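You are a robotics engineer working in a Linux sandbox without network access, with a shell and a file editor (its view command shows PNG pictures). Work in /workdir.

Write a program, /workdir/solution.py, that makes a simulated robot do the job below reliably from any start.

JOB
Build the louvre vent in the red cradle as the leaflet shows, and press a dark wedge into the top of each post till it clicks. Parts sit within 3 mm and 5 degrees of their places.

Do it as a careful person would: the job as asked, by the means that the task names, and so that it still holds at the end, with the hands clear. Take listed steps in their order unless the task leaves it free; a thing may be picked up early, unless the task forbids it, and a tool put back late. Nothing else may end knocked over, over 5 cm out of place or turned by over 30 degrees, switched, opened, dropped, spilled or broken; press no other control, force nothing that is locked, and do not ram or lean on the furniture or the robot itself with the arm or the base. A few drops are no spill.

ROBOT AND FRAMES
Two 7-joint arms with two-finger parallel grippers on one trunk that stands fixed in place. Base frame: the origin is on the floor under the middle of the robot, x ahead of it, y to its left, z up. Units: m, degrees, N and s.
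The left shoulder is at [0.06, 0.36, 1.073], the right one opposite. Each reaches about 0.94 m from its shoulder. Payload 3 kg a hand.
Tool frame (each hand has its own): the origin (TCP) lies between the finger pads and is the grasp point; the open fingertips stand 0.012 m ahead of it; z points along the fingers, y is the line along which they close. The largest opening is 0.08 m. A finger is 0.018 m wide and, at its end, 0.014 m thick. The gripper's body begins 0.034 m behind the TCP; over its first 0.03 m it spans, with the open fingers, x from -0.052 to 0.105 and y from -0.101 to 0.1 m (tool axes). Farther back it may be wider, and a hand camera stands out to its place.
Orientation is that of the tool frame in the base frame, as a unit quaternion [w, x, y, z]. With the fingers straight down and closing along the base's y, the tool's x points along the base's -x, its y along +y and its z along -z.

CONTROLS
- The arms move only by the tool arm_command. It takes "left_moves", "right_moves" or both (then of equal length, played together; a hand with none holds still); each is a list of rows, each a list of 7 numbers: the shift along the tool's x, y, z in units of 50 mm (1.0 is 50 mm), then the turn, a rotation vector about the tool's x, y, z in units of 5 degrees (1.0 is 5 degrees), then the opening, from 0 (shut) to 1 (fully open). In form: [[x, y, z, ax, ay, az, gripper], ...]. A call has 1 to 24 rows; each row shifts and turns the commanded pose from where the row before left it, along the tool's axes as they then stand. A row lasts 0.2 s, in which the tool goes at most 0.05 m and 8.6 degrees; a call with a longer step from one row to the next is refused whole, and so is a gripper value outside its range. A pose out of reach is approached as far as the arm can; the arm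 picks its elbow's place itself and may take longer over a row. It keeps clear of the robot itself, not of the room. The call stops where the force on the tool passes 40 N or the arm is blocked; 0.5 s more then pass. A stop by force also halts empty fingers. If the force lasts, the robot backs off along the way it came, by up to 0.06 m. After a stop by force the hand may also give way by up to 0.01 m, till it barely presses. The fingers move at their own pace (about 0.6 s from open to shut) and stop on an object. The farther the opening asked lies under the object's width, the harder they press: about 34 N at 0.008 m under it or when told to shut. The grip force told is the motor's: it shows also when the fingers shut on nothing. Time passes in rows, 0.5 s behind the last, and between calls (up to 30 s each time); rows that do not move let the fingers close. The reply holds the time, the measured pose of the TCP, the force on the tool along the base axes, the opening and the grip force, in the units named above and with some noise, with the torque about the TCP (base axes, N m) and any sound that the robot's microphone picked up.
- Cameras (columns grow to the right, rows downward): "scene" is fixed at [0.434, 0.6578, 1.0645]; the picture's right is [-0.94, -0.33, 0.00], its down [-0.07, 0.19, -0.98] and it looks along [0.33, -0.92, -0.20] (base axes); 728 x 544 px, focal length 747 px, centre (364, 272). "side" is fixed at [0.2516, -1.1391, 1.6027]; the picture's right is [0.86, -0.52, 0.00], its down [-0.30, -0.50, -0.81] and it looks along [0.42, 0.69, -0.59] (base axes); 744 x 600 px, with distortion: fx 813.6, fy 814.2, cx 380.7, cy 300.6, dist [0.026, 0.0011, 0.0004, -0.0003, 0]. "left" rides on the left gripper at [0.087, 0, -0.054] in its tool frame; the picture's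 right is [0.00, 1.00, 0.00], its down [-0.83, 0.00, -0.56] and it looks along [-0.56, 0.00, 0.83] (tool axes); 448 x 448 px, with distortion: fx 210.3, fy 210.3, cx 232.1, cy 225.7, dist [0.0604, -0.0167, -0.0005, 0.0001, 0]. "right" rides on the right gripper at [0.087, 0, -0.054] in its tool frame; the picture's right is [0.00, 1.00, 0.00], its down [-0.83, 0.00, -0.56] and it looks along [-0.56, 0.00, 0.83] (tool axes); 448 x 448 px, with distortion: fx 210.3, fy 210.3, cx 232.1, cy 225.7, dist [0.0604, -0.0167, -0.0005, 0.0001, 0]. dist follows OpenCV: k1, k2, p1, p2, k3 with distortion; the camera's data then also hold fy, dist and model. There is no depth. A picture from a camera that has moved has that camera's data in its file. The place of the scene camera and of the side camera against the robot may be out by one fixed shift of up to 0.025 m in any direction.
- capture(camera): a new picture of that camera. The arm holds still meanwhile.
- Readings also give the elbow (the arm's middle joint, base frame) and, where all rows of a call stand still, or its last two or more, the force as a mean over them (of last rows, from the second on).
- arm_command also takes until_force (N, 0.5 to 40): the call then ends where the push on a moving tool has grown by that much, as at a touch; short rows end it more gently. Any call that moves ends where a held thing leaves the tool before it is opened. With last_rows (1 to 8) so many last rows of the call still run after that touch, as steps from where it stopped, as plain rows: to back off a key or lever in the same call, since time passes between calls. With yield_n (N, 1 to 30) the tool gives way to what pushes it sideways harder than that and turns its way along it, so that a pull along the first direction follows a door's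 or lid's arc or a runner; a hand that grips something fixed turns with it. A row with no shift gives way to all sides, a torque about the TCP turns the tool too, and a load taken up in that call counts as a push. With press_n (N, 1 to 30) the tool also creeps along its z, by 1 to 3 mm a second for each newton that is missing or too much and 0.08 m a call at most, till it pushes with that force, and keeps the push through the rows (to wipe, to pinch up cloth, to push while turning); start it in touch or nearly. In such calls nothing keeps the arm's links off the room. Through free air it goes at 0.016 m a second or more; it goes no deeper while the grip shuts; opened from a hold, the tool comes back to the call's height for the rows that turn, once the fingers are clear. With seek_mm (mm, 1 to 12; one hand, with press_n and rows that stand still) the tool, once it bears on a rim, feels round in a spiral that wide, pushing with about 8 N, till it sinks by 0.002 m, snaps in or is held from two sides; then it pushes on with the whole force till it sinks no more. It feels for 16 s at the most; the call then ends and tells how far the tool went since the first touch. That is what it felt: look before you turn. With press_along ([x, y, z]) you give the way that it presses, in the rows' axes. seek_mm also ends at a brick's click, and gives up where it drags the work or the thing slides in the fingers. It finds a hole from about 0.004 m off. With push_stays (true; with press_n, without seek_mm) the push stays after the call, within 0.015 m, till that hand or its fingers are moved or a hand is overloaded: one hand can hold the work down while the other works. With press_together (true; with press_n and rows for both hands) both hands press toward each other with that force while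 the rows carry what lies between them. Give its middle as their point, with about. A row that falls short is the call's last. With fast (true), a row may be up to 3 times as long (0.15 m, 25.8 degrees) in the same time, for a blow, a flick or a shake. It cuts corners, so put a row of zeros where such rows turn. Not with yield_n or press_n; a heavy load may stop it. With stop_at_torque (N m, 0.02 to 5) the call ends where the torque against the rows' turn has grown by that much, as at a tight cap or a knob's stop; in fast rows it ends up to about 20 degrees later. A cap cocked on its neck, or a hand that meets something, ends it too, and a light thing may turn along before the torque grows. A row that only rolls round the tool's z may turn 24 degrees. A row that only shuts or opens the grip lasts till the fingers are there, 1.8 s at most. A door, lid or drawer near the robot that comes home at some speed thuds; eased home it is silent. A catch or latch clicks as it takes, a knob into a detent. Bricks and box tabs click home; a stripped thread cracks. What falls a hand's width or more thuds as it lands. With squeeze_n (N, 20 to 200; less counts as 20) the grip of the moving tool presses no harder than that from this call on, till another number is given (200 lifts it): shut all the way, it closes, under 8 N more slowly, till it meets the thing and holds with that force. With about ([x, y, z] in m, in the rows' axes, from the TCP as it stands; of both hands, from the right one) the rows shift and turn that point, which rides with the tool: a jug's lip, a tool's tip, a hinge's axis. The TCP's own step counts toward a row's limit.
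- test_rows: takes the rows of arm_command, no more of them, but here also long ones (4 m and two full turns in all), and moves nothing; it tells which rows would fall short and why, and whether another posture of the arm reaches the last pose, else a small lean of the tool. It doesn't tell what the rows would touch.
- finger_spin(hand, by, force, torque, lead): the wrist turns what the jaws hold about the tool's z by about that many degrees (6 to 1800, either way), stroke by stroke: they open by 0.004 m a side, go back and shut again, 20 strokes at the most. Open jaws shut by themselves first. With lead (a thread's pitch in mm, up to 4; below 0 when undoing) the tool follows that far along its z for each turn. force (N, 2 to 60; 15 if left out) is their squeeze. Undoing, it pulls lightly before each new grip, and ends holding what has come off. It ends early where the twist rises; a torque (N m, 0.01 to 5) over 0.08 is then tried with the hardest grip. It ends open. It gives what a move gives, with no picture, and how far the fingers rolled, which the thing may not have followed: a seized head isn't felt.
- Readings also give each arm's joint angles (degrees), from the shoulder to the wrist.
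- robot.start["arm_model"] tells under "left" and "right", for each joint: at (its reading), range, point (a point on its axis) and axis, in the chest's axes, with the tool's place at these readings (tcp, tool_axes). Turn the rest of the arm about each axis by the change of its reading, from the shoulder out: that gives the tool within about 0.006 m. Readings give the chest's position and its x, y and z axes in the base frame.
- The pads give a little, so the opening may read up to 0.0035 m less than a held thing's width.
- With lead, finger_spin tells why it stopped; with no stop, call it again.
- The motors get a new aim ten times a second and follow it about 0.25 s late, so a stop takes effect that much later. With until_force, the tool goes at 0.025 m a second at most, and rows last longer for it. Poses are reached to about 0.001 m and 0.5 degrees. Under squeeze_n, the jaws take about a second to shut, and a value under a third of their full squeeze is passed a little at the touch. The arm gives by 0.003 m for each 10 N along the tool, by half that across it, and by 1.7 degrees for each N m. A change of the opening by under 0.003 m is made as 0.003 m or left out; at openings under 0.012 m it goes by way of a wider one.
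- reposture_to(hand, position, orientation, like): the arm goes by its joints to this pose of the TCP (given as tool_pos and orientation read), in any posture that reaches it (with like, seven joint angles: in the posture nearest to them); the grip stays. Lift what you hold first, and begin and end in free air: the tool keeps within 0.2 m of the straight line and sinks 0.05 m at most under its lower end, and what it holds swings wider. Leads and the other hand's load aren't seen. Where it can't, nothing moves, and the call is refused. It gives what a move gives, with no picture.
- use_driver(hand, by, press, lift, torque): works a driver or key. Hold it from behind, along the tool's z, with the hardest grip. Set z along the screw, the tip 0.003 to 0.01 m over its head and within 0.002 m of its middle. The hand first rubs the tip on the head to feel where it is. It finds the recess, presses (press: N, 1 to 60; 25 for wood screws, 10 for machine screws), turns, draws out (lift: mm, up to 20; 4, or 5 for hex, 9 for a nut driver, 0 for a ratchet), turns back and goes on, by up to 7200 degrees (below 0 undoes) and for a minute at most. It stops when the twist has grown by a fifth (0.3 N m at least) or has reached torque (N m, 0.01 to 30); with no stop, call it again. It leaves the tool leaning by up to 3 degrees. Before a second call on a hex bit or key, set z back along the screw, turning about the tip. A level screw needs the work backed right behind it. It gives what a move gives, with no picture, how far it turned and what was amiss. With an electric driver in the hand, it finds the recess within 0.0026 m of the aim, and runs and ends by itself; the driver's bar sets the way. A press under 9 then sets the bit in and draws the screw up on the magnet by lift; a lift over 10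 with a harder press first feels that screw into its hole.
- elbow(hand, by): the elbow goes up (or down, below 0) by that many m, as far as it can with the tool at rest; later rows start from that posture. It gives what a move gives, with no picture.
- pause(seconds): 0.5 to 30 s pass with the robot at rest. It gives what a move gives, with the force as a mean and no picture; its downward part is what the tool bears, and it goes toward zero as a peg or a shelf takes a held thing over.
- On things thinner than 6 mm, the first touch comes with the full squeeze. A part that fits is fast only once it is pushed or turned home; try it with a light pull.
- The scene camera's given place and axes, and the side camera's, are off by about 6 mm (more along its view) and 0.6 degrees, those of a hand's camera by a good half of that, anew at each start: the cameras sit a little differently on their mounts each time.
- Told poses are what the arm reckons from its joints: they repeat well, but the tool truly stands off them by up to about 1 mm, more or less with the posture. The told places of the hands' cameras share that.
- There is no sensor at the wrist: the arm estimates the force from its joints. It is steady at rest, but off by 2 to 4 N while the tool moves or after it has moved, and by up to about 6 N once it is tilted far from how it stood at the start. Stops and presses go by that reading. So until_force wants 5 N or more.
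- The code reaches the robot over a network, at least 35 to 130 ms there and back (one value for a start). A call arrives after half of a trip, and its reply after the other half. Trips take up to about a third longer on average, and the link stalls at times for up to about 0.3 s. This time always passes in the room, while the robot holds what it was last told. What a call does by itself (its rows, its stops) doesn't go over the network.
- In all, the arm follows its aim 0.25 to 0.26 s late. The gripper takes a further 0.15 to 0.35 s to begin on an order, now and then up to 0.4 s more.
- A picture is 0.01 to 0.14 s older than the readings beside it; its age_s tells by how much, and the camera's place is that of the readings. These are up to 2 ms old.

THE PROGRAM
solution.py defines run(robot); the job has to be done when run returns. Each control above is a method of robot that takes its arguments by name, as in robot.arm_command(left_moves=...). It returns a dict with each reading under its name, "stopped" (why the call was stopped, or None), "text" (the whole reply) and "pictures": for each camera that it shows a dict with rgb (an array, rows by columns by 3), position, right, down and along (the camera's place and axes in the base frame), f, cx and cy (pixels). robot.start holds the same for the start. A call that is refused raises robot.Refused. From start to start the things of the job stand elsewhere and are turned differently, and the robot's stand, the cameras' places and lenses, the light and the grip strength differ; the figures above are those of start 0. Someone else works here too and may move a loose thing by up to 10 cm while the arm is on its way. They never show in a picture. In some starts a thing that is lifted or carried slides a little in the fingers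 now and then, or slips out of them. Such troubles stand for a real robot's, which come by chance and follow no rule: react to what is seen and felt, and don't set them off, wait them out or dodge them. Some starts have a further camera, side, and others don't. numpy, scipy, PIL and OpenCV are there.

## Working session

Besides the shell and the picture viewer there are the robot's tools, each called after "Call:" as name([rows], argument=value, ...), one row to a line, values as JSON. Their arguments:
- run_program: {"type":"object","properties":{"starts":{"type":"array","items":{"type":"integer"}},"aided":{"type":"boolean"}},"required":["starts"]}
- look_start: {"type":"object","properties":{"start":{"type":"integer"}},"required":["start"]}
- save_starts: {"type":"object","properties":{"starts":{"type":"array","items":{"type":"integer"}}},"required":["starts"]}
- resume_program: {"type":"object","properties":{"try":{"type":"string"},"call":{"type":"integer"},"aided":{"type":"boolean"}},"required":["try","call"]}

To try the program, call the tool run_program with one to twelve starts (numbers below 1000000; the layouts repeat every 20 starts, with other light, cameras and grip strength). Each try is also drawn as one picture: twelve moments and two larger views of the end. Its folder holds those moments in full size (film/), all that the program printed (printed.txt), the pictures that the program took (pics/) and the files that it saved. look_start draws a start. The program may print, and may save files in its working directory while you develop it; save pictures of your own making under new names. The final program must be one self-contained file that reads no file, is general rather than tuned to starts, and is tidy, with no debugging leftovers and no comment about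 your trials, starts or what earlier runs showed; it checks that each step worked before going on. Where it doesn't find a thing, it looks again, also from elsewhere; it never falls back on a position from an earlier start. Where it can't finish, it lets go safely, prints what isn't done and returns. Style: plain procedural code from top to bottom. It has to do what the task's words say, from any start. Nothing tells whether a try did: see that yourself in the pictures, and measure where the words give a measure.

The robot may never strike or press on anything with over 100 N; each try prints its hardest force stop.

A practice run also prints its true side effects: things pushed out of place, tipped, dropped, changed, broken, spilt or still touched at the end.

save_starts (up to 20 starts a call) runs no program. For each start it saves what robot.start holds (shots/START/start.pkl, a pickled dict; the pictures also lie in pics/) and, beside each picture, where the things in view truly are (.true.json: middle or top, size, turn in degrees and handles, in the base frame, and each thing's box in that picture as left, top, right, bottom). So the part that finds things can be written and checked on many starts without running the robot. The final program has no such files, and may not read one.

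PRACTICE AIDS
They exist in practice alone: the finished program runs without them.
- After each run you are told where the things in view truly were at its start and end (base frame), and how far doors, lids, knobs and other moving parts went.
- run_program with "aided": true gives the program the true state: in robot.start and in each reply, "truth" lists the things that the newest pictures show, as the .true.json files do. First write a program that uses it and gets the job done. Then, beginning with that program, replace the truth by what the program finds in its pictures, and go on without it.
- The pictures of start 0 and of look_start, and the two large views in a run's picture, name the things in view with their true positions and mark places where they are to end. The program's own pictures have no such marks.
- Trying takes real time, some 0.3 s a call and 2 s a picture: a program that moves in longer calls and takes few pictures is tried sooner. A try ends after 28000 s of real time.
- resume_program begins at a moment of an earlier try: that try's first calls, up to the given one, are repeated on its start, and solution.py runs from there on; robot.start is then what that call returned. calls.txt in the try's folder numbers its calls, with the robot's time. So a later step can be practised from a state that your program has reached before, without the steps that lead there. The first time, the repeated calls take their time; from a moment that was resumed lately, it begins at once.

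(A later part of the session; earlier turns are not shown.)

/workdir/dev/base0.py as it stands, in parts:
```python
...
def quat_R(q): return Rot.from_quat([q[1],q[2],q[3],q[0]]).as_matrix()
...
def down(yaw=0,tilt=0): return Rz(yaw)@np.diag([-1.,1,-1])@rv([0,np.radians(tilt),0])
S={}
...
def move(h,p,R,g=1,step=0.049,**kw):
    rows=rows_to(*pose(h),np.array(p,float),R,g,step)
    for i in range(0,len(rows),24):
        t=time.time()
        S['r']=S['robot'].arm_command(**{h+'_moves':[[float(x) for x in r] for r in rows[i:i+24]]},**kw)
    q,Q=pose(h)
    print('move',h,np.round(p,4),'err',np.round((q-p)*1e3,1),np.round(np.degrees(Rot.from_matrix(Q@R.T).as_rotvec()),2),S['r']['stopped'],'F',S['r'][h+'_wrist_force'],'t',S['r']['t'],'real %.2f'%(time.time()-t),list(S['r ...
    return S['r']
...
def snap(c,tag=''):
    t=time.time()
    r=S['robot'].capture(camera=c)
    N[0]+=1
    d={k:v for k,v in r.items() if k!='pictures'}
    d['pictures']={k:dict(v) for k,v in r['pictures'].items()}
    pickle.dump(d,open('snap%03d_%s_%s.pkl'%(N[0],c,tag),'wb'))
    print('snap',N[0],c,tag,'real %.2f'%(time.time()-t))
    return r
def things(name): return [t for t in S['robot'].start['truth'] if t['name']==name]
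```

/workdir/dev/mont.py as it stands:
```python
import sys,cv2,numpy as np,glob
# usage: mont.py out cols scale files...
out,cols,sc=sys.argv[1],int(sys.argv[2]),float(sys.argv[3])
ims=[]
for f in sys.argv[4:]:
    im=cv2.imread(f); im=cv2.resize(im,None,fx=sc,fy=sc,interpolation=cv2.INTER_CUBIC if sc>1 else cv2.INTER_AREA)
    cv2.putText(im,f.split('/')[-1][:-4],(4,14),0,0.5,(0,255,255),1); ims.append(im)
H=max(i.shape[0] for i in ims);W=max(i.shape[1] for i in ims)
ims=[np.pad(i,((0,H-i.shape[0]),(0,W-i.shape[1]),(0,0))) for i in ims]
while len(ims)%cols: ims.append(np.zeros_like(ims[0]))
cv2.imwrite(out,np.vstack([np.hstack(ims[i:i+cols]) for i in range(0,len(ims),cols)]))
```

View /workdir/pics/a.png

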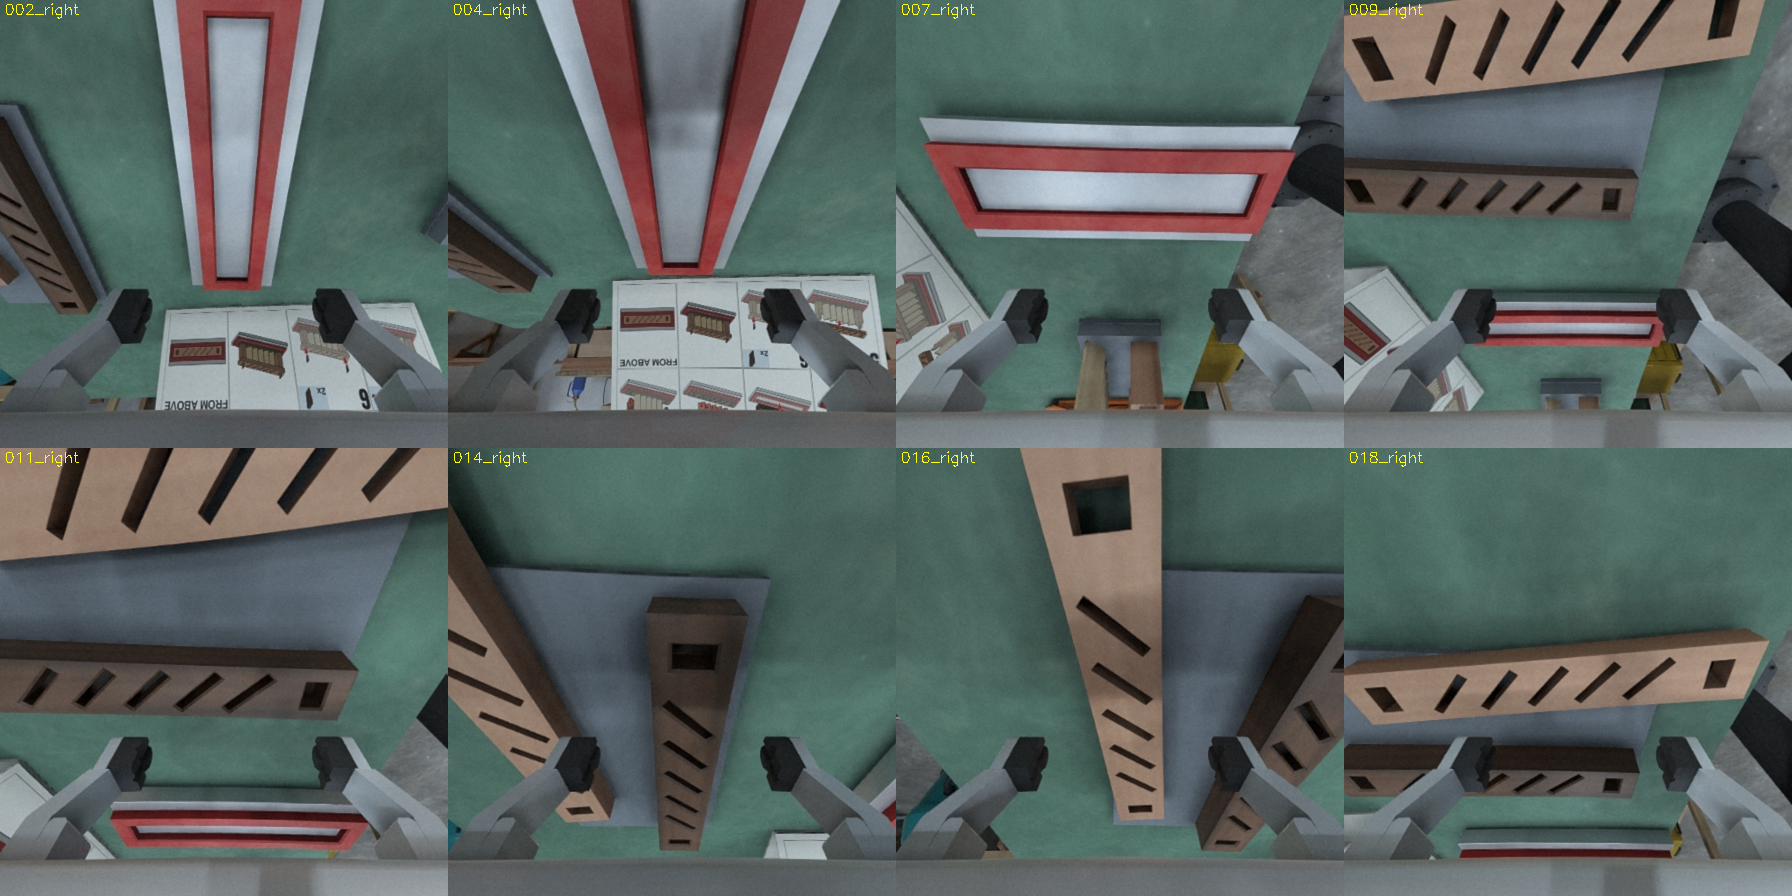

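View /workdir/pics/b.png

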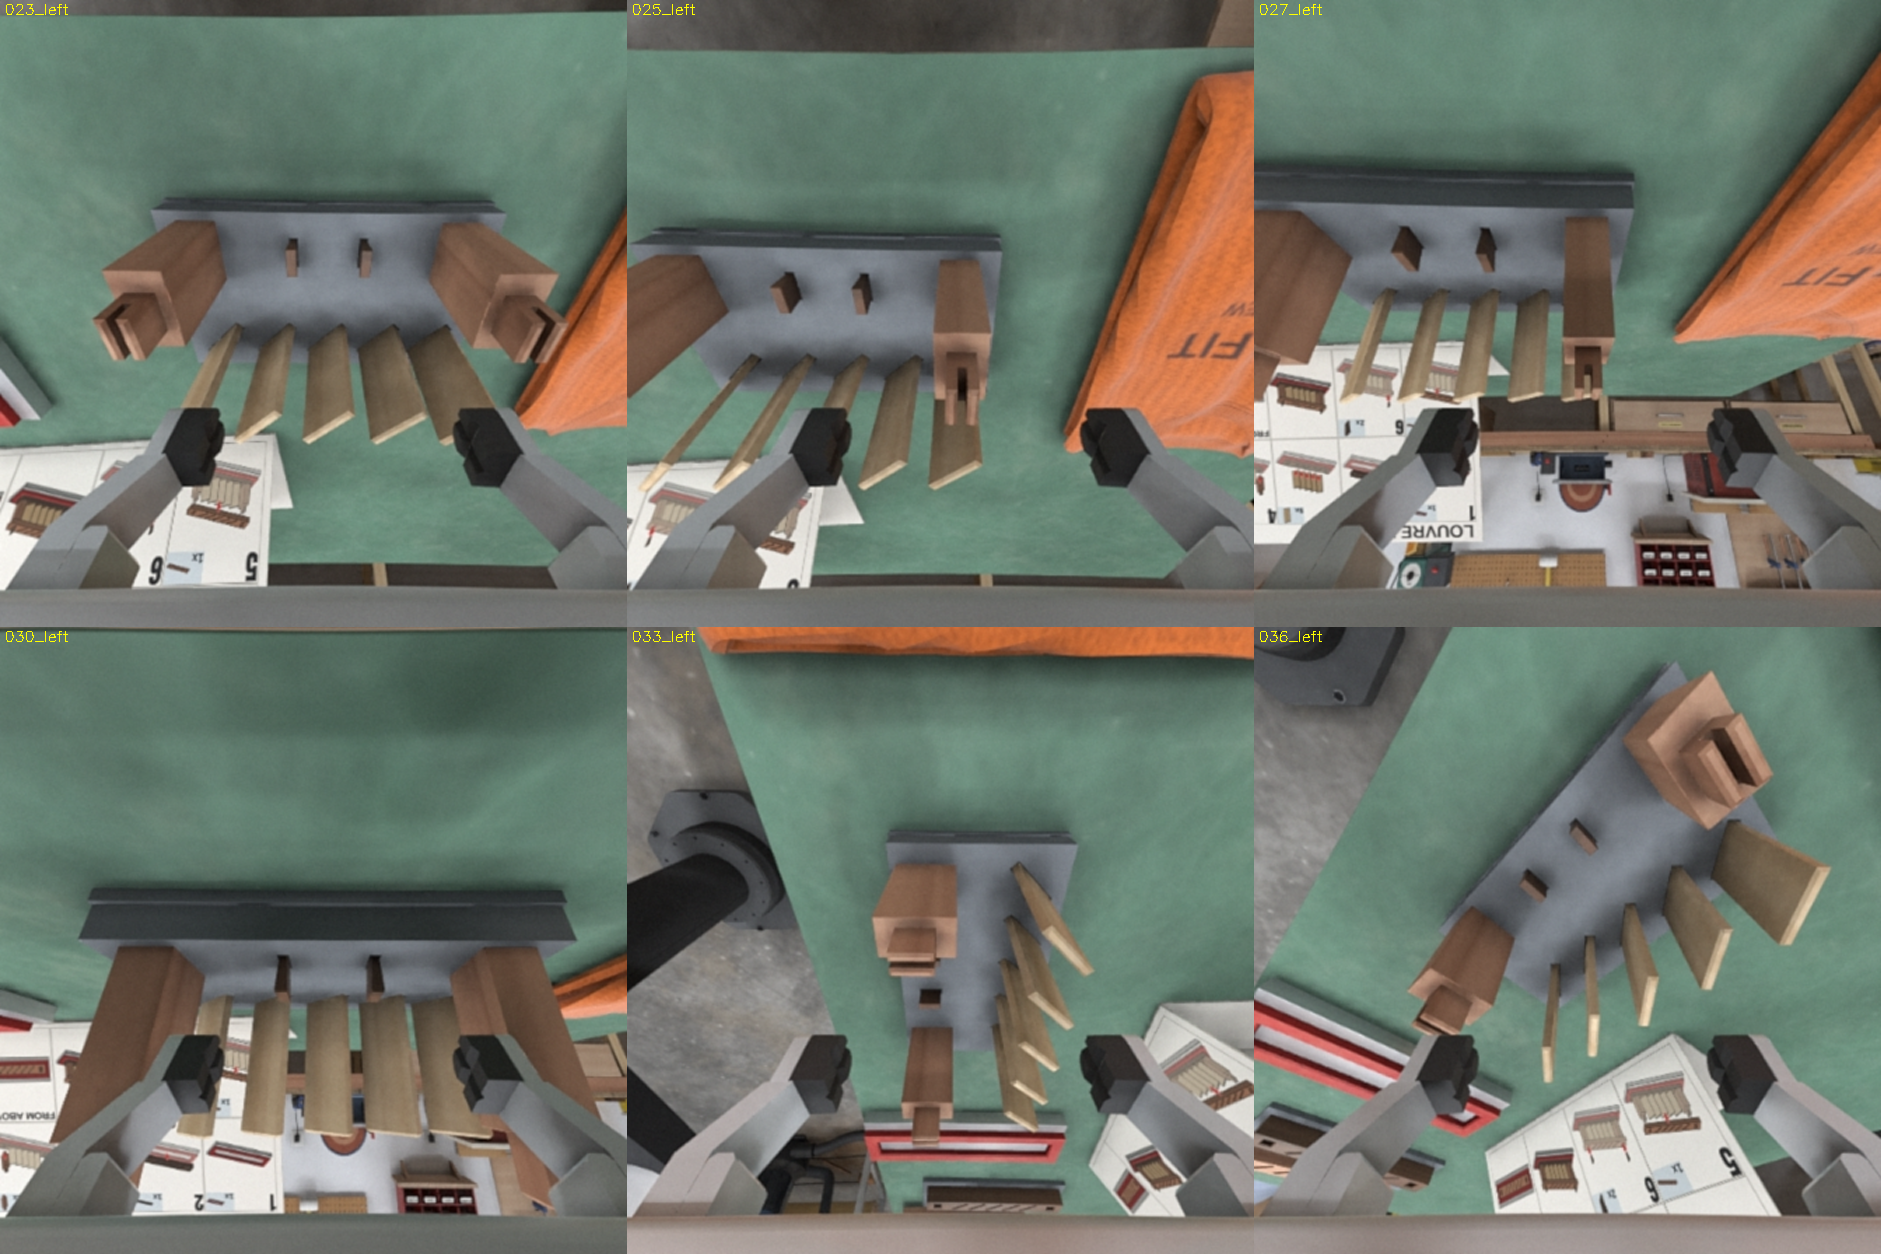

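```bash
cd /workdir; python3 - <<'E'
import pickle,numpy as np,sys
sys.path.insert(0,'dev')
from base0 import *
for s in range(20):
    st=pickle.load(open(f'shots/{s}/start.pkl','rb'))
    o=[]
    for h in ['left','right']:
        p=np.array(st[h+'_tool_pos']);R=quat_R(st[h+'_orientation']);c=st['pictures'][h]
        o.append((np.round(R.T@(c['position']-p),4),np.round(R.T@c['along'],3),c['f'],c['cx'],c['cy'],c['rgb'].shape[:2]))
    print(s,*o[0],'|',*o[1][:3],c['dist'][:2], st['left_joint angles'][0], st['arm_model']['left']['point'][0])
E
```

```text
0 [ 0.0871  0.0001 -0.0535] [-0.562  0.     0.827] 210.3 232.1 225.7 (448, 448) | [ 0.0862 -0.0002 -0.0537] [-0.563  0.002  0.826] 210.3 [ 0.0604 -0.0167] 7.5 [0.06, 0.36, 0.0]
1 [ 0.0864 -0.0004 -0.0528] [-0.562  0.     0.827] 210.3 232.1 225.7 (448, 448) | [ 0.0852 -0.0001 -0.0519] [-0.563  0.001  0.826] 210.3 [ 0.0604 -0.0167] 17.7 [0.06, 0.36, 0.0]
2 [ 0.087  -0.0002 -0.0532] [-0.564  0.001  0.826] 210.3 232.1 225.7 (448, 448) | [ 0.0868 -0.0001 -0.054 ] [-0.563  0.     0.827] 210.3 [ 0.0604 -0.0167] -46.5 [0.06, 0.36, 0.0]
3 [ 0.0839  0.0002 -0.0491] [-0.562 -0.001  0.827] 210.3 232.1 225.7 (448, 448) | [ 0.0867 -0.0002 -0.054 ] [-0.562 -0.     0.828] 210.3 [ 0.0604 -0.0167] 7.5 [0.06, 0.36, 0.0]
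4 [ 0.0862  0.     -0.0532] [-0.564  0.     0.826] 210.3 232.1 225.7 (448, 448) | [ 0.0866 -0.     -0.054 ] [-0.564  0.002  0.826] 210.3 [ 0.0604 -0.0167] 8.8 [0.06, 0.36, 0.0]
5 [ 0.0863  0.0003 -0.0534] [-0.562  0.001  0.828] 210.3 232.1 225.7 (448, 448) | [ 0.0868  0.0001 -0.0541] [-0.562 -0.     0.827] 210.3 [ 0.0604 -0.0167] 12.0 [0.06, 0.36, 0.0]
6 [ 0.0864 -0.0002 -0.0534] [-0.563  0.     0.827] 210.3 232.1 225.7 (448, 448) | [ 0.0867  0.0005 -0.054 ] [-0.563  0.     0.826] 210.3 [ 0.0604 -0.0167] 3.4 [0.06, 0.36, 0.0]
7 [ 0.0848  0.0003 -0.0516] [-0.563 -0.001  0.826] 210.3 232.1 225.7 (448, 448) | [ 0.087   0.0002 -0.0536] [-0.563 -0.     0.826] 210.3 [ 0.0604 -0.0167] 3.8 [0.06, 0.36, 0.0]
8 [ 0.0865  0.0006 -0.0534] [-0.562 -0.     0.827] 210.3 232.1 225.7 (448, 448) | [ 0.0865  0.     -0.0539] [-0.562  0.001  0.827] 210.3 [ 0.0604 -0.0167] 4.2 [0.06, 0.36, 0.0]
9 [ 0.087  -0.0001 -0.0533] [-0.563  0.     0.826] 210.3 232.1 225.7 (448, 448) | [ 0.0862 -0.0003 -0.0539] [-0.562  0.     0.827] 210.3 [ 0.0604 -0.0167] 3.8 [0.06, 0.36, 0.0]
10 [ 0.0864  0.0005 -0.0535] [-0.561 -0.001  0.828] 210.3 232.1 225.7 (448, 448) | [ 0.0868 -0.0001 -0.0536] [-0.561  0.     0.828] 210.3 [ 0.0604 -0.0167] 11.7 [0.06, 0.36, 0.0]
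11 [ 0.0861  0.0002 -0.0534] [-0.563  0.     0.827] 210.3 232.1 225.7 (448, 448) | [ 0.0866  0.0001 -0.0541] [-0.562  0.001  0.827] 210.3 [ 0.0604 -0.0167] 2.1 [0.06, 0.36, 0.0]
12 [ 0.0872 -0.0002 -0.0534] [-0.561 -0.001  0.828] 210.3 232.1 225.7 (448, 448) | [ 0.0865 -0.     -0.054 ] [-0.561 -0.001  0.828] 210.3 [ 0.0604 -0.0167] 16.9 [0.06, 0.36, 0.0]
13 [ 0.0872 -0.0001 -0.0537] [-0.562  0.002  0.827] 210.3 232.1 225.7 (448, 448) | [ 0.0865 -0.0003 -0.0537] [-0.562  0.001  0.827] 210.3 [ 0.0604 -0.0167] 7.1 [0.06, 0.36, 0.0]
14 [ 0.0868 -0.0003 -0.0532] [-0.562 -0.001  0.827] 210.3 232.1 225.7 (448, 448) | [ 0.0866 -0.0001 -0.0538] [-0.563 -0.001  0.827] 210.3 [ 0.0604 -0.0167] 1.1 [0.06, 0.36, 0.0]
15 [ 0.0872  0.     -0.0536] [-0.562 -0.002  0.827] 210.3 232.1 225.7 (448, 448) | [ 0.0864 -0.0001 -0.054 ] [-0.561 -0.001  0.828] 210.3 [ 0.0604 -0.0167] 5.5 [0.06, 0.36, 0.0]
16 [ 0.0868 -0.0005 -0.0532] [-0.563  0.     0.827] 210.3 232.1 225.7 (448, 448) | [ 0.0865 -0.0001 -0.054 ] [-0.562 -0.001  0.827] 210.3 [ 0.0604 -0.0167] 6.8 [0.06, 0.36, 0.0]
17 [ 0.0867 -0.0004 -0.0536] [-0.562 -0.     0.827] 210.3 232.1 225.7 (448, 448) | [ 0.0863 -0.0001 -0.0538] [-0.563  0.001  0.826] 210.3 [ 0.0604 -0.0167] 2.6 [0.06, 0.36, 0.0]
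18 [ 0.0864 -0.0003 -0.0532] [-0.563  0.001  0.826] 210.3 232.1 225.7 (448, 448) | [ 0.0867 -0.0001 -0.0539] [-0.562  0.     0.827] 210.3 [ 0.0604 -0.0167] 11.9 [0.06, 0.36, 0.0]
19 [ 0.0861  0.0002 -0.0534] [-0.563 -0.     0.827] 210.3 232.1 225.7 (448, 448) | [ 0.0868  0.     -0.0539] [-0.563 -0.     0.826] 210.3 [ 0.0604 -0.0167] 6.7 [0.06, 0.36, 0.0]
```

```bash
cd /workdir; cat > dev/base0.py.tmp <<'E'
E
rm dev/base0.py.tmp
python3 - <<'E'
import re
s=open('/workdir/dev/base0.py').read()
s=s.replace("d={k:v for k,v in r.items() if k!='pictures'}","d={k:v for k,v in S['r'].items() if k!='pictures'}")
s+='''
def grip(h,g,n=1,**kw):
    S['r']=S['robot'].arm_command(**{h+'_moves':[[0,0,0,0,0,0,g]]*n},**kw)
    print('grip',h,g,S['r'][h+'_opening'],S['r'][h+'_gripper_force'],S['r'][h+'_wrist_force'],S['r']['t'])
def axes(z,y):
    z=np.array(z,float);z/=np.linalg.norm(z);y=np.array(y,float);y-=z*(y@z);y/=np.linalg.norm(y)
    return np.c_[np.cross(y,z),y,z]
'''
open('/workdir/dev/base0.py','w').write(s)
E
cat > dev/e2.py <<'E'
def run(robot):
    S['robot']=robot; S['r']=robot.start
    cam=robot.start['pictures']['scene']; C=np.array(cam['position']); A=np.array(cam['along'])
    for g in (0.75,0.5,0.25,0.1,0):
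        grip('left',g); snap('left','fing')
    for name,dz,dy,show in (('pale slat',0.04,45,0.04),('tenoned post',0.025,90,0.03),('dark wedge',0.011,90,0.011)):
        t=max(things(name),key=lambda t:t['centre'][1]); c=np.array(t['centre'])+[0,0,dz]
        yaw=t['yaw'] if name=='pale slat' else t['yaw']+90
        o=0.35 if name!='tenoned post' else 0.7
        R=down(yaw)
        move('left',[c[0],c[1],0.95],R,o); snap('left',name[:4])
        move('left',c,R,o,step=0.02); snap('left',name[:4])
        grip('left',0); snap('left',name[:4])
        move('left',c+[0,0,0.03],R,0,step=0.01); print(S['r']['text'])
        move('left',[c[0],c[1],1.0],R,0); snap('left',name[:4])
        for yw in (19.4,109.4,60):
            d=0.16 if name!='dark wedge' else 0.15
            P=C+A*d+[0,0,show+(0.02 if name!='dark wedge' else 0)]
            move('left',P,down(yw),0); snap('scene',name[:4])
        move('left',[c[0],c[1],1.0],R,0)
        move('left',c+[0,0,0.03],R,0)
        move('left',c,R,0,step=0.005,until_force=8); print(S['r']['text'][-300:])
        grip('left',o)
        move('left',[c[0],c[1],0.95],R,o)
    move('left',[0.55,0.25,1.0],down(0))
    t=things('light top rail')[0]; c=np.array(t['centre'])+[0,0,0.004]; R=down(t['yaw']+180,-10)
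    move('right',c+[0,0,0.1],R); move('right',c,R,step=0.02); snap('right','top'); grip('right',0); move('right',c+[0,0,0.2],R,0); snap('right','top')
    print(S['r']['text'])
    move('right',[0.6,-0.2,1.05],down(0),0)
    move('right',[0.6,-0.08,1.05],axes([0,1,0.0],[0,0,1]),0)
    for dx,dy in ((0,0.1),(0,0.05),(-0.05,0.04),(-0.1,0.04),(0.05,0.04)):
        move('left',[0.6+dx+0.06,-0.08+dy,1.05],axes([0,-1,0.0],[0,0,-1])); snap('left','under')
    move('left',[0.6,0.2,1.05],axes([0,-1,0.0],[0,0,-1]))
    move('right',[0.6,-0.2,1.05],down(0),0)
    move('right',c+[0,0,0.1],R,0); move('right',c,R,0,step=0.01,until_force=8); grip('right',1); move('right',c+[0,0,0.2],R,1)
E
cat dev/base0.py dev/e2.py > solution.py
```

```text
(no output)
```

Call:
run_program(starts=[0], aided=true)

```text
start 0: the program ran to its end; ended at 126 s after 95 calls; force stops 2, the hardest at 50 N; side effects: none; picture: runs/003_start0/film.png
truly, at the start (base frame, m): red vent cradle middle [0.732, -0.197, 0.755], turned -159.0 degrees; dark bottom rail middle [0.705, -0.459, 0.76], turned -13.0 degrees; light top rail middle [0.824, -0.595, 0.759], turned -178.0 degrees; pale slat middle [0.78, 0.154, 0.804], turned -41.0 degrees; pale slat middle [0.783, 0.111, 0.804], turned -41.0 degrees; pale slat middle [0.786, 0.067, 0.804], turned -41.0 degrees; pale slat middle [0.789, 0.023, 0.804], turned -41.0 degrees; pale slat middle [0.792, -0.021, 0.804], turned -41.0 degrees; tenoned post middle [0.7, 0.151, 0.812], turned -86.0 degrees; tenoned post middle [0.712, -0.028, 0.812], turned -86.0 degrees; dark wedge middle [0.705, 0.086, 0.773], turned -86.0 degrees; dark wedge middle [0.708, 0.037, 0.773], turned -86.0 degrees; orange work shirt middle [0.723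, 0.43, 0.751], its own corners (two of the hem, then the upper outer ends) [[0.88, 0.475, 0.748], [0.881, 0.383, 0.75], [0.778, 0.33, 0.75], [0.778, 0.53, 0.75]], the middle of its top edge [0.906, 0.43, 0.742], 29% lying open; slat rack middle [0.746, 0.064, 0.754], turned -86.0 degrees
truly, at the end (base frame, m): red vent cradle middle [0.732, -0.197, 0.755], turned -159.0 degrees; dark bottom rail middle [0.705, -0.459, 0.76], turned -13.0 degrees; light top rail middle [0.825, -0.593, 0.759], turned -178.0 degrees; pale slat middle [0.779, 0.155, 0.804], turned -41.0 degrees; pale slat middle [0.782, 0.111, 0.804], turned -41.0 degrees; pale slat middle [0.785, 0.067, 0.804], turned -41.0 degrees; pale slat middle [0.788, 0.023, 0.804], turned -41.0 degrees; pale slat middle [0.791, -0.021, 0.804], turned -41.0 degrees; tenoned post middle [0.699, 0.151, 0.812], turned -85.0 degrees; tenoned post middle [0.712, -0.028, 0.812], turned -86.0 degrees; dark wedge middle [0.704, 0.086, 0.773], turned -86.0 degrees; dark wedge middle [0.707, 0.037, 0.773], turned -86.0 degrees; vent rail board middle [0.753, -0.554, 0.744], turned -94.0 degrees; slat rack middle [0.745, 0.064, 0.754], turned -86.0 degrees; orange work shirt middle [0.723, 0.43, 0.751], its own corners (two of the hem, then the upper outer ends) [[0.88, 0.475, 0.748], [0.881, 0.383, 0.75], [0.778, 0.33, 0.75], [0.778, 0.53, 0.75]], the middle of its top edge [0.906, 0.43, 0.742], 29% lying open
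8, -0.06, 0.35]
right_opening: 0.0441
right_gripper_force: 34.1
right_joint angles: [-16.7, 49.4, -1.9, 61.8, 5.9, 60.0, -22.7]
right_elbow: [0.3398, -0.447, 1.216]
right joints allow a turn about the tool's z of: [150.0, -200.0]
chest position: [0.0001, -0.0001, 1.0731]
chest axes: [[1.0, 0.0, -0.0001], [0.0, 1.0, 0.0001], [0.0001, -0.0001, 1.0]]
stops so far: 2, the hardest at 50 N
move right [ 0.6  -0.2   1.05] err [ 1.3  0.6 -2.4] [-0.23 -0.34 -0.34] None F [0.8, -1.1, -1.8] t 99.4 real 4.44 [] [10.2, 4.1, 6.5, 117.2, -0.9, 58.5, 17.4]
move right [ 0.6  -0.08  1.05] err [-1.4  0.7  0.4] [0.   0.16 0.  ] None F [0.6, -2.0, -1.8] t 103.0 real 4.88 [] [-1.0, 17.2, 10.5, 121.7, 94.8, 81.7, -49.2]
move left [0.66 0.02 1.05] err [ 0.  -0.7  1.4] [ 0.   -0.16 -0.49] None F [-1.5, 0.2, 1.4] t 105.8 real 3.81 [] [-10.5, 30.5, 29.0, 105.7, 89.7, 69.8, -45.0]
snap 29 left under real 0.68
move left [ 0.66 -0.03  1.05] err [-0.3  0.3 -0.6] [-0.08  0.24  0.08] None F [-0.8, -1.0, 0.0] t 107.0 real 1.28 [] [-6.4, 33.1, 30.6, 102.6, 92.2, 64.7, -45.0]
snap 30 left under real 0.63
move left [ 0.61 -0.04  1.05] err [ 0.2  0.1 -0.4] [ 0.   -0.16  0.32] None F [0.3, -0.3, 1.2] t 108.2 real 1.35 [] [-7.5, 26.8, 33.0, 112.2, 97.4, 64.2, -49.8]
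snap 31 left under real 0.60
move left [ 0.56 -0.04  1.05] err [-0.9 -0.1  0. ] [0. 0. 0.] None F [0.1, -0.7, 0.3] t 109.4 real 1.41 [] [-8.9, 19.9, 35.1, 121.7, 102.1, 65.8, -53.2]
snap 32 left under real 0.66
move left [ 0.71 -0.04  1.05] err [ 0.9 -1.   0.2] [ 0.08 -0.08 -0.4 ] None F [-2.1, 0.2, 1.2] t 111.0 real 1.87 [] [-2.9, 41.4, 28.6, 89.1, 87.1, 63.9, -39.3]
snap 33 left under real 0.58
move left [0.6  0.2  1.05] err [-1.3 -1.2  0.3] [0.16 0.24 0.41] None F [0.0, -1.6, 0.5] t 112.9 real 2.29 [] [-26.2, 17.5, 22.3, 122.9, 82.3, 87.9, -48.6]
move right [ 0.6  -0.2   1.05] err [ 0.8 -0.2  0.6] [ 0.   -0.23 -0.11] None F [-1.4, -0.6, -1.2] t 115.8 real 3.69 [] [9.8, 3.8, 6.8, 117.0, -0.6, 59.1, 17.0]
move right [ 0.824 -0.595  0.863] err [-0.6  0.8 -2. ] [0.16 0.36 0.09] None F [-0.7, -0.4, -1.0] t 118.8 real 3.93 [] [-17.1, 56.1, -0.7, 65.2, 5.2, 49.8, -22.7]
move right [ 0.824 -0.595  0.763] err [ 1.3  0.4 -0.1] [-0.07 -0.33  0.18] None F [0.1, 0.5, -1.0] t 123.3 real 5.27 [] [-17.3, 67.2, -0.3, 60.0, 5.3, 43.1, -23.2]
grip right 1 0.08 0.0 [0.1, 0.2, -0.2] 124.5
move right [ 0.824 -0.595  0.963] err [ 0.4 -0.1 -0.2] [-0.07  0.36  0.07] None F [-0.1, -1.6, -0.7] t 126.1 real 0.97 [] [-17.2, 48.9, -0.9, 62.8, 4.5, 59.2, -21.8]
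```

```bash
cd /workdir; grep -E '^(move|grip|sound|stop)' runs/003_start0/printed.txt | cut -c1-150 | sed -n 6,50p; P=runs/003_start0/pics; python3 - <<'E'
import cv2,glob,numpy as np
fs=sorted(glob.glob('/workdir/runs/003_start0/pics/*scene.png'))[1:]
ims=[cv2.imread(f)[:, 160:570] for f in fs]
cv2.imwrite('/workdir/pics/a.png',np.vstack([np.hstack(ims[:5]),np.hstack(ims[5:]+[ims[0]*0])]))
E
```

```text
move left [0.78  0.154 0.95 ] err [-0.1 -0.4  0.1] [0.16 0.43 0.04] None F [0.2, 0.0, 1.2] t 8.2 real 1.25 [] [9.6, 44.3, 9.5, 70.7, -7.4, 65.9, -21.5
move left [0.78  0.154 0.844] err [0.7 0.2 0.6] [-0.12 -0.32  0.14] None F [-1.7, -0.8, 1.9] t 10.1 real 1.05 [] [9.9, 52.1, 8.6, 73.3, -8.3, 54.9, -2
grip left 0 0.0059 34.4 [-1.4, -0.3, 1.3] 11.5
move left [0.78  0.154 0.874] err [ 0.7 -0.3 -0.8] [-0.12 -0.32  0.14] None F [-0.4, -1.8, -0.6] t 12.8 real 1.53 [] [9.7, 49.4, 8.9, 73.5, -8.0, 57.3
move left [0.78  0.154 1.   ] err [ 0.3 -0.4 -0.4] [ 0.19  0.17 -0.33] None F [0.7, 0.1, 2.1] t 14.8 real 2.18 [] [9.7, 42.1, 9.7, 67.2, -6.9, 71.4, -
move left [0.4862 0.51   1.0926] err [ 1.2 -0.2  1. ] [ 0.13 -0.09 -0.06] None F [-1.0, -1.2, 1.0] t 18.3 real 3.91 [] [-11.8, -17.4, -7.0, 134.0, -2.
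move left [0.4862 0.51   1.0926] err [ 0.2  0.4 -0.8] [-0.25  0.04 -0.28] None F [-0.4, -1.2, 1.9] t 21.4 real 3.32 [] [-22.8, -17.3, 3.0, 134.2, 1.3,
move left [0.4862 0.51   1.0926] err [-1.2  0.5 -0.2] [-0.21  0.14  0.41] None F [0.1, -1.6, 1.1] t 24.1 real 2.92 [] [-16.7, -17.5, -2.6, 134.2, -0.7
move left [0.78  0.154 1.   ] err [-0.5 -0.2 -0.1] [ 0.11 -0.04 -0.11] None F [-2.0, -0.6, -0.3] t 27.5 real 3.90 [] [6.3, 42.3, 14.9, 67.8, -10.6, 71
move left [0.78  0.154 0.874] err [-0.5 -0.2 -0.5] [ 0.03 -0.25  0.04] None F [-0.9, -1.3, 1.4] t 28.7 real 1.50 [] [6.7, 49.8, 13.3, 73.6, -12.1, 57.
move left [0.78  0.154 0.844] err [ 0.2 -0.1  0.3] [-0.03  0.25  0.04] None F [-1.5, 0.3, 3.4] t 30.5 real 2.67 [] [7.0, 52.8, 12.9, 72.6, -12.3, 56.2
grip left 0.35 0.0281 0.0 [-0.7, -0.7, 2.6] 31.6
move left [0.78  0.154 0.95 ] err [-0.1  0.  -0.4] [-0.11  0.04 -0.11] None F [-0.2, -0.5, 2.0] t 32.8 real 1.35 [] [6.5, 44.5, 14.0, 71.2, -10.7, 65.
move left [0.7   0.151 0.95 ] err [-0.2 -0.2  1.1] [0.11 0.12 0.36] None F [0.0, -0.9, 1.7] t 34.6 real 1.05 [] [11.6, 28.8, 7.6, 96.4, -4.5, 55.2, 25
move left [0.7   0.151 0.837] err [1.5 0.6 1.9] [ 0.01 -0.34 -0.22] None F [-1.2, -0.6, 7.4] t 36.6 real 1.33 [] [10.8, 39.0, 8.1, 97.9, -7.6, 43.4, 2
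grip left 0 0.0261 34.2 [1.0, -2.2, 5.3] 38.5
move left [0.7   0.151 0.867] err [-0.4  0.3 -3. ] [ 0.22  0.24 -0.22] None F [-0.8, -0.4, -1.5] t 39.8 real 1.94 [] [10.6, 36.4, 8.5, 98.0, -7.1, 46.
move left [0.7   0.151 1.   ] err [0.5 0.3 0.1] [ 0.22  0.24 -0.22] None F [-0.2, -0.1, -0.1] t 41.0 real 1.78 [] [10.0, 25.9, 9.5, 93.5, -4.8, 61.3, 
move left [0.4862 0.51   1.0826] err [-3.2 -1.  -2.4] [-0.43 -0.19  0.18] None F [0.5, -0.6, 1.0] t 43.6 real 2.98 [] [-10.7, -17.6, -8.3, 136.1, -2.3
move left [0.4862 0.51   1.0826] err [ 0.9 -0.5  0.7] [0.13 0.19 0.14] None F [0.0, 1.1, 0.9] t 46.5 real 3.49 [] [-21.9, -16.8, 2.5, 135.0, 0.6, 62.0
move left [0.4862 0.51   1.0826] err [-0.2  0.  -0.4] [0.26 0.02 0.26] None F [0.0, -0.1, 0.1] t 48.5 real 2.26 [] [-15.9, -17.0, -3.2, 135.4, -1.3, 6
move left [0.7   0.151 1.   ] err [-1.4 -0.3  2.2] [-0.34 -0.13 -0.22] None F [-0.6, -0.6, 0.5] t 51.9 real 4.00 [] [5.9, 25.6, 14.3, 94.3, -6.6, 60.8
move left [0.7   0.151 0.867] err [ 0.7 -0.1  0.2] [ 0.   -0.11 -0.22] None F [-0.3, -0.4, 1.7] t 53.9 real 2.45 [] [7.7, 36.5, 11.9, 97.9, -9.8, 46.5
move left [0.7   0.151 0.837] err [0.  0.  1.8] [ 0.   -0.11  0.24] stopped in row 7 (left hand): the force on the tool changed by as much as was aske
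stopped in row 7 (left hand): the force on the tool changed by as much as was asked; the commanded pose now lies on the row's line, as far along as th
grip left 0.7 0.0562 0.1 [-1.0, 0.8, 3.3] 57.4
move left [0.7   0.151 0.95 ] err [-0.1  0.  -0.1] [0.   0.   0.24] None F [-0.4, -0.5, 0.4] t 58.6 real 1.40 [] [7.3, 29.2, 12.6, 96.5, -7.5, 55.1, 2
move left [0.705 0.086 0.95 ] err [-0.3 -0.2 -0.2] [ 0.   -0.11 -0.22] None F [-1.0, 1.1, 2.4] t 60.2 real 1.03 [] [12.4, 34.2, 13.1, 88.5, -8.7, 58.2
move left [0.705 0.086 0.784] err [ 3.5 -0.4 51.9] [ 3.01 -0.7   0.36] stopped in row 9 (left hand): the force on the tool passed its limit at 50 N (t
grip left 0 0.0 27.0 [-1.8, -1.6, 5.3] 64.0
move left [0.705 0.086 0.814] err [ 2.8 -2.1 21.1] [ 3.22 -0.23  0.24] None F [-0.6, -3.3, 38.3] t 65.3 real 1.86 [] [16.3, 45.1, 9.0, 87.3, -12.4, 49
stops so far: 1, the hardest at 50 N
move left [0.705 0.086 1.   ] err [ -2.2  12.6 -23.5] [-3.58  0.68 -0.22] None F [-1.2, -0.3, 0.4] t 66.8 real 1.87 [] [9.7, 30.9, 14.2, 90.1, -4.3, 5
move left [0.4829 0.5192 1.0456] err [ 2.1 -0.5  0.8] [ 0.15 -0.21 -0.06] None F [-0.9, -1.2, 1.0] t 70.3 real 2.12 [] [-15.0, -14.7, -5.2, 138.6, -1.
move left [0.4829 0.5192 1.0456] err [ 0.3 -0.4  0.6] [ 0.09 -0.07 -0.12] None F [0.4, -1.7, 2.1] t 73.3 real 1.71 [] [-24.7, -14.8, 4.0, 138.8, 1.3, 
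move left [0.4829 0.5192 1.0456] err [-0.2  1.2 -0.6] [-0.1  -0.06  0.1 ] None F [0.2, -0.9, 1.7] t 76.0 real 1.61 [] [-19.2, -14.6, -1.6, 138.8, -0.3
move left [0.705 0.086 1.   ] err [-1.1 -0.3 -0.9] [ 0.11  0.23 -0.1 ] None F [-0.1, -1.2, 2.6] t 79.0 real 1.74 [] [6.8, 32.2, 20.6, 85.6, -11.9, 64.
move left [0.705 0.086 0.814] err [-1.3 -1.8 24.4] [0.67 0.48 0.01] stopped in row 4 (left hand): the force on the tool passed its limit at 40 N (the 
move left [0.705 0.086 0.784] err [ 0.4 -0.5 54.5] [0.22 0.35 0.24] stopped in row 3 (left hand): the force on the tool changed by as much as was aske
stops so far: 2, the hardest at 50 N
stopped in row 3 (left hand): the force on the tool changed by as much as was asked; the commanded pose now lies on the row's line, as far along as th
grip left 0.35 0.0281 0.0 [-0.1, 0.3, 1.6] 83.6
move left [0.705 0.086 0.95 ] err [-1.1  0.9 -0.2] [-0.35  0.22 -0.33] None F [-1.0, -1.0, 0.9] t 84.9 real 0.84 [] [7.9, 34.8, 18.6, 88.6, -11.8, 58.
move left [0.55 0.25 1.  ] err [ 0.1 -0.4 -0.8] [ 0.   -0.34  0.34] None F [0.5, -0.2, 1.8] t 86.5 real 1.03 [] [-5.6, -2.9, 18.2, 133.3, 1.1, 49.0, 1
move right [ 0.824 -0.595  0.863] err [ 0.2 -0.1  1.4] [-0.17  0.13 -0.06] None F [-0.8, -1.6, -0.6] t 90.1 real 2.23 [] [-16.1, 55.8, -2.3, 65.4, 6.5
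```

View /workdir/pics/a.png

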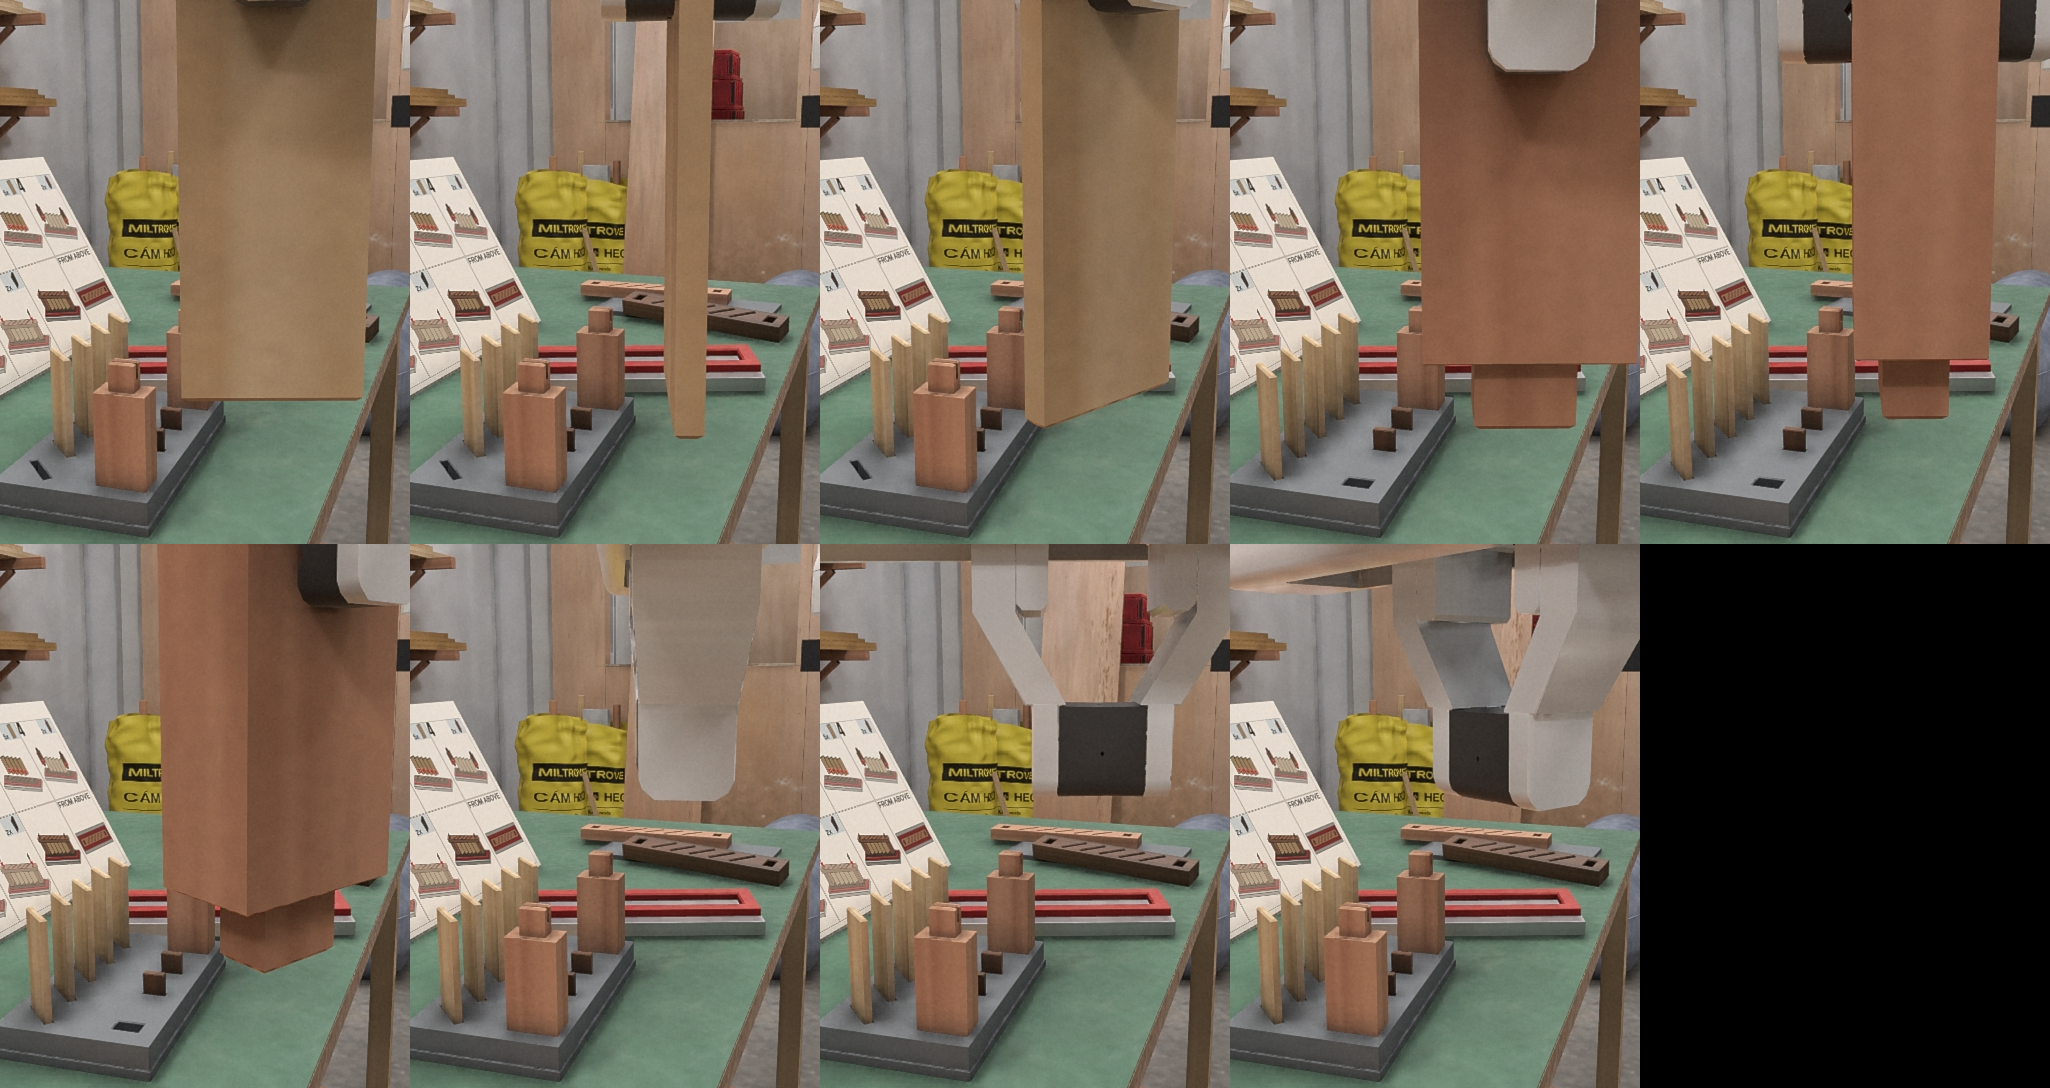

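```bash
cd /workdir; grep -E 'stopped in' runs/003_start0/printed.txt | cut -c1-700 | head -4; P=runs/003_start0/pics; python3 dev/mont.py pics/a.png 3 1.4 $(ls $P/*left.png | tail -5) $(ls $P/*right.png | tail -1);  python3 dev/mont.py pics/b.png 4 1.1 $(ls $P/*left.png | head -14 | tail -12)
```

```text
move left [0.7   0.151 0.837] err [0.  0.  1.8] [ 0.   -0.11  0.24] stopped in row 7 (left hand): the force on the tool changed by as much as was asked; the commanded pose now lies on the row's line, as far along as the tool got F [-0.8, 0.7, 3.1] t 56.2 real 3.62 [] [8.2, 39.3, 11.1, 97.9, -10.2, 43.8, 28.6]
stopped in row 7 (left hand): the force on the tool changed by as much as was asked; the commanded pose now lies on the row's line, as far along as the tool got
move left [0.705 0.086 0.784] err [ 3.5 -0.4 51.9] [ 3.01 -0.7   0.36] stopped in row 9 (left hand): the force on the tool passed its limit at 50 N (the readings are from after the stop); the commanded pose is now the measured one F [-2.4, -1.4, 6.0] t 62.6 real 2.24 [] [16.0, 44.6, 9.1, 88.1, -12.5, 48.8, 35.2]
move left [0.705 0.086 0.814] err [-1.3 -1.8 24.4] [0.67 0.48 0.01] stopped in row 4 (left hand): the force on the tool passed its limit at 40 N (the readings are from after the stop); the commanded pose is now the measured one F [-0.6, -1.2, 1.6] t 80.6 real 1.28 [] [9.8, 44.8, 16.4, 89.0, -15.8, 49.2, 36.2]
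```

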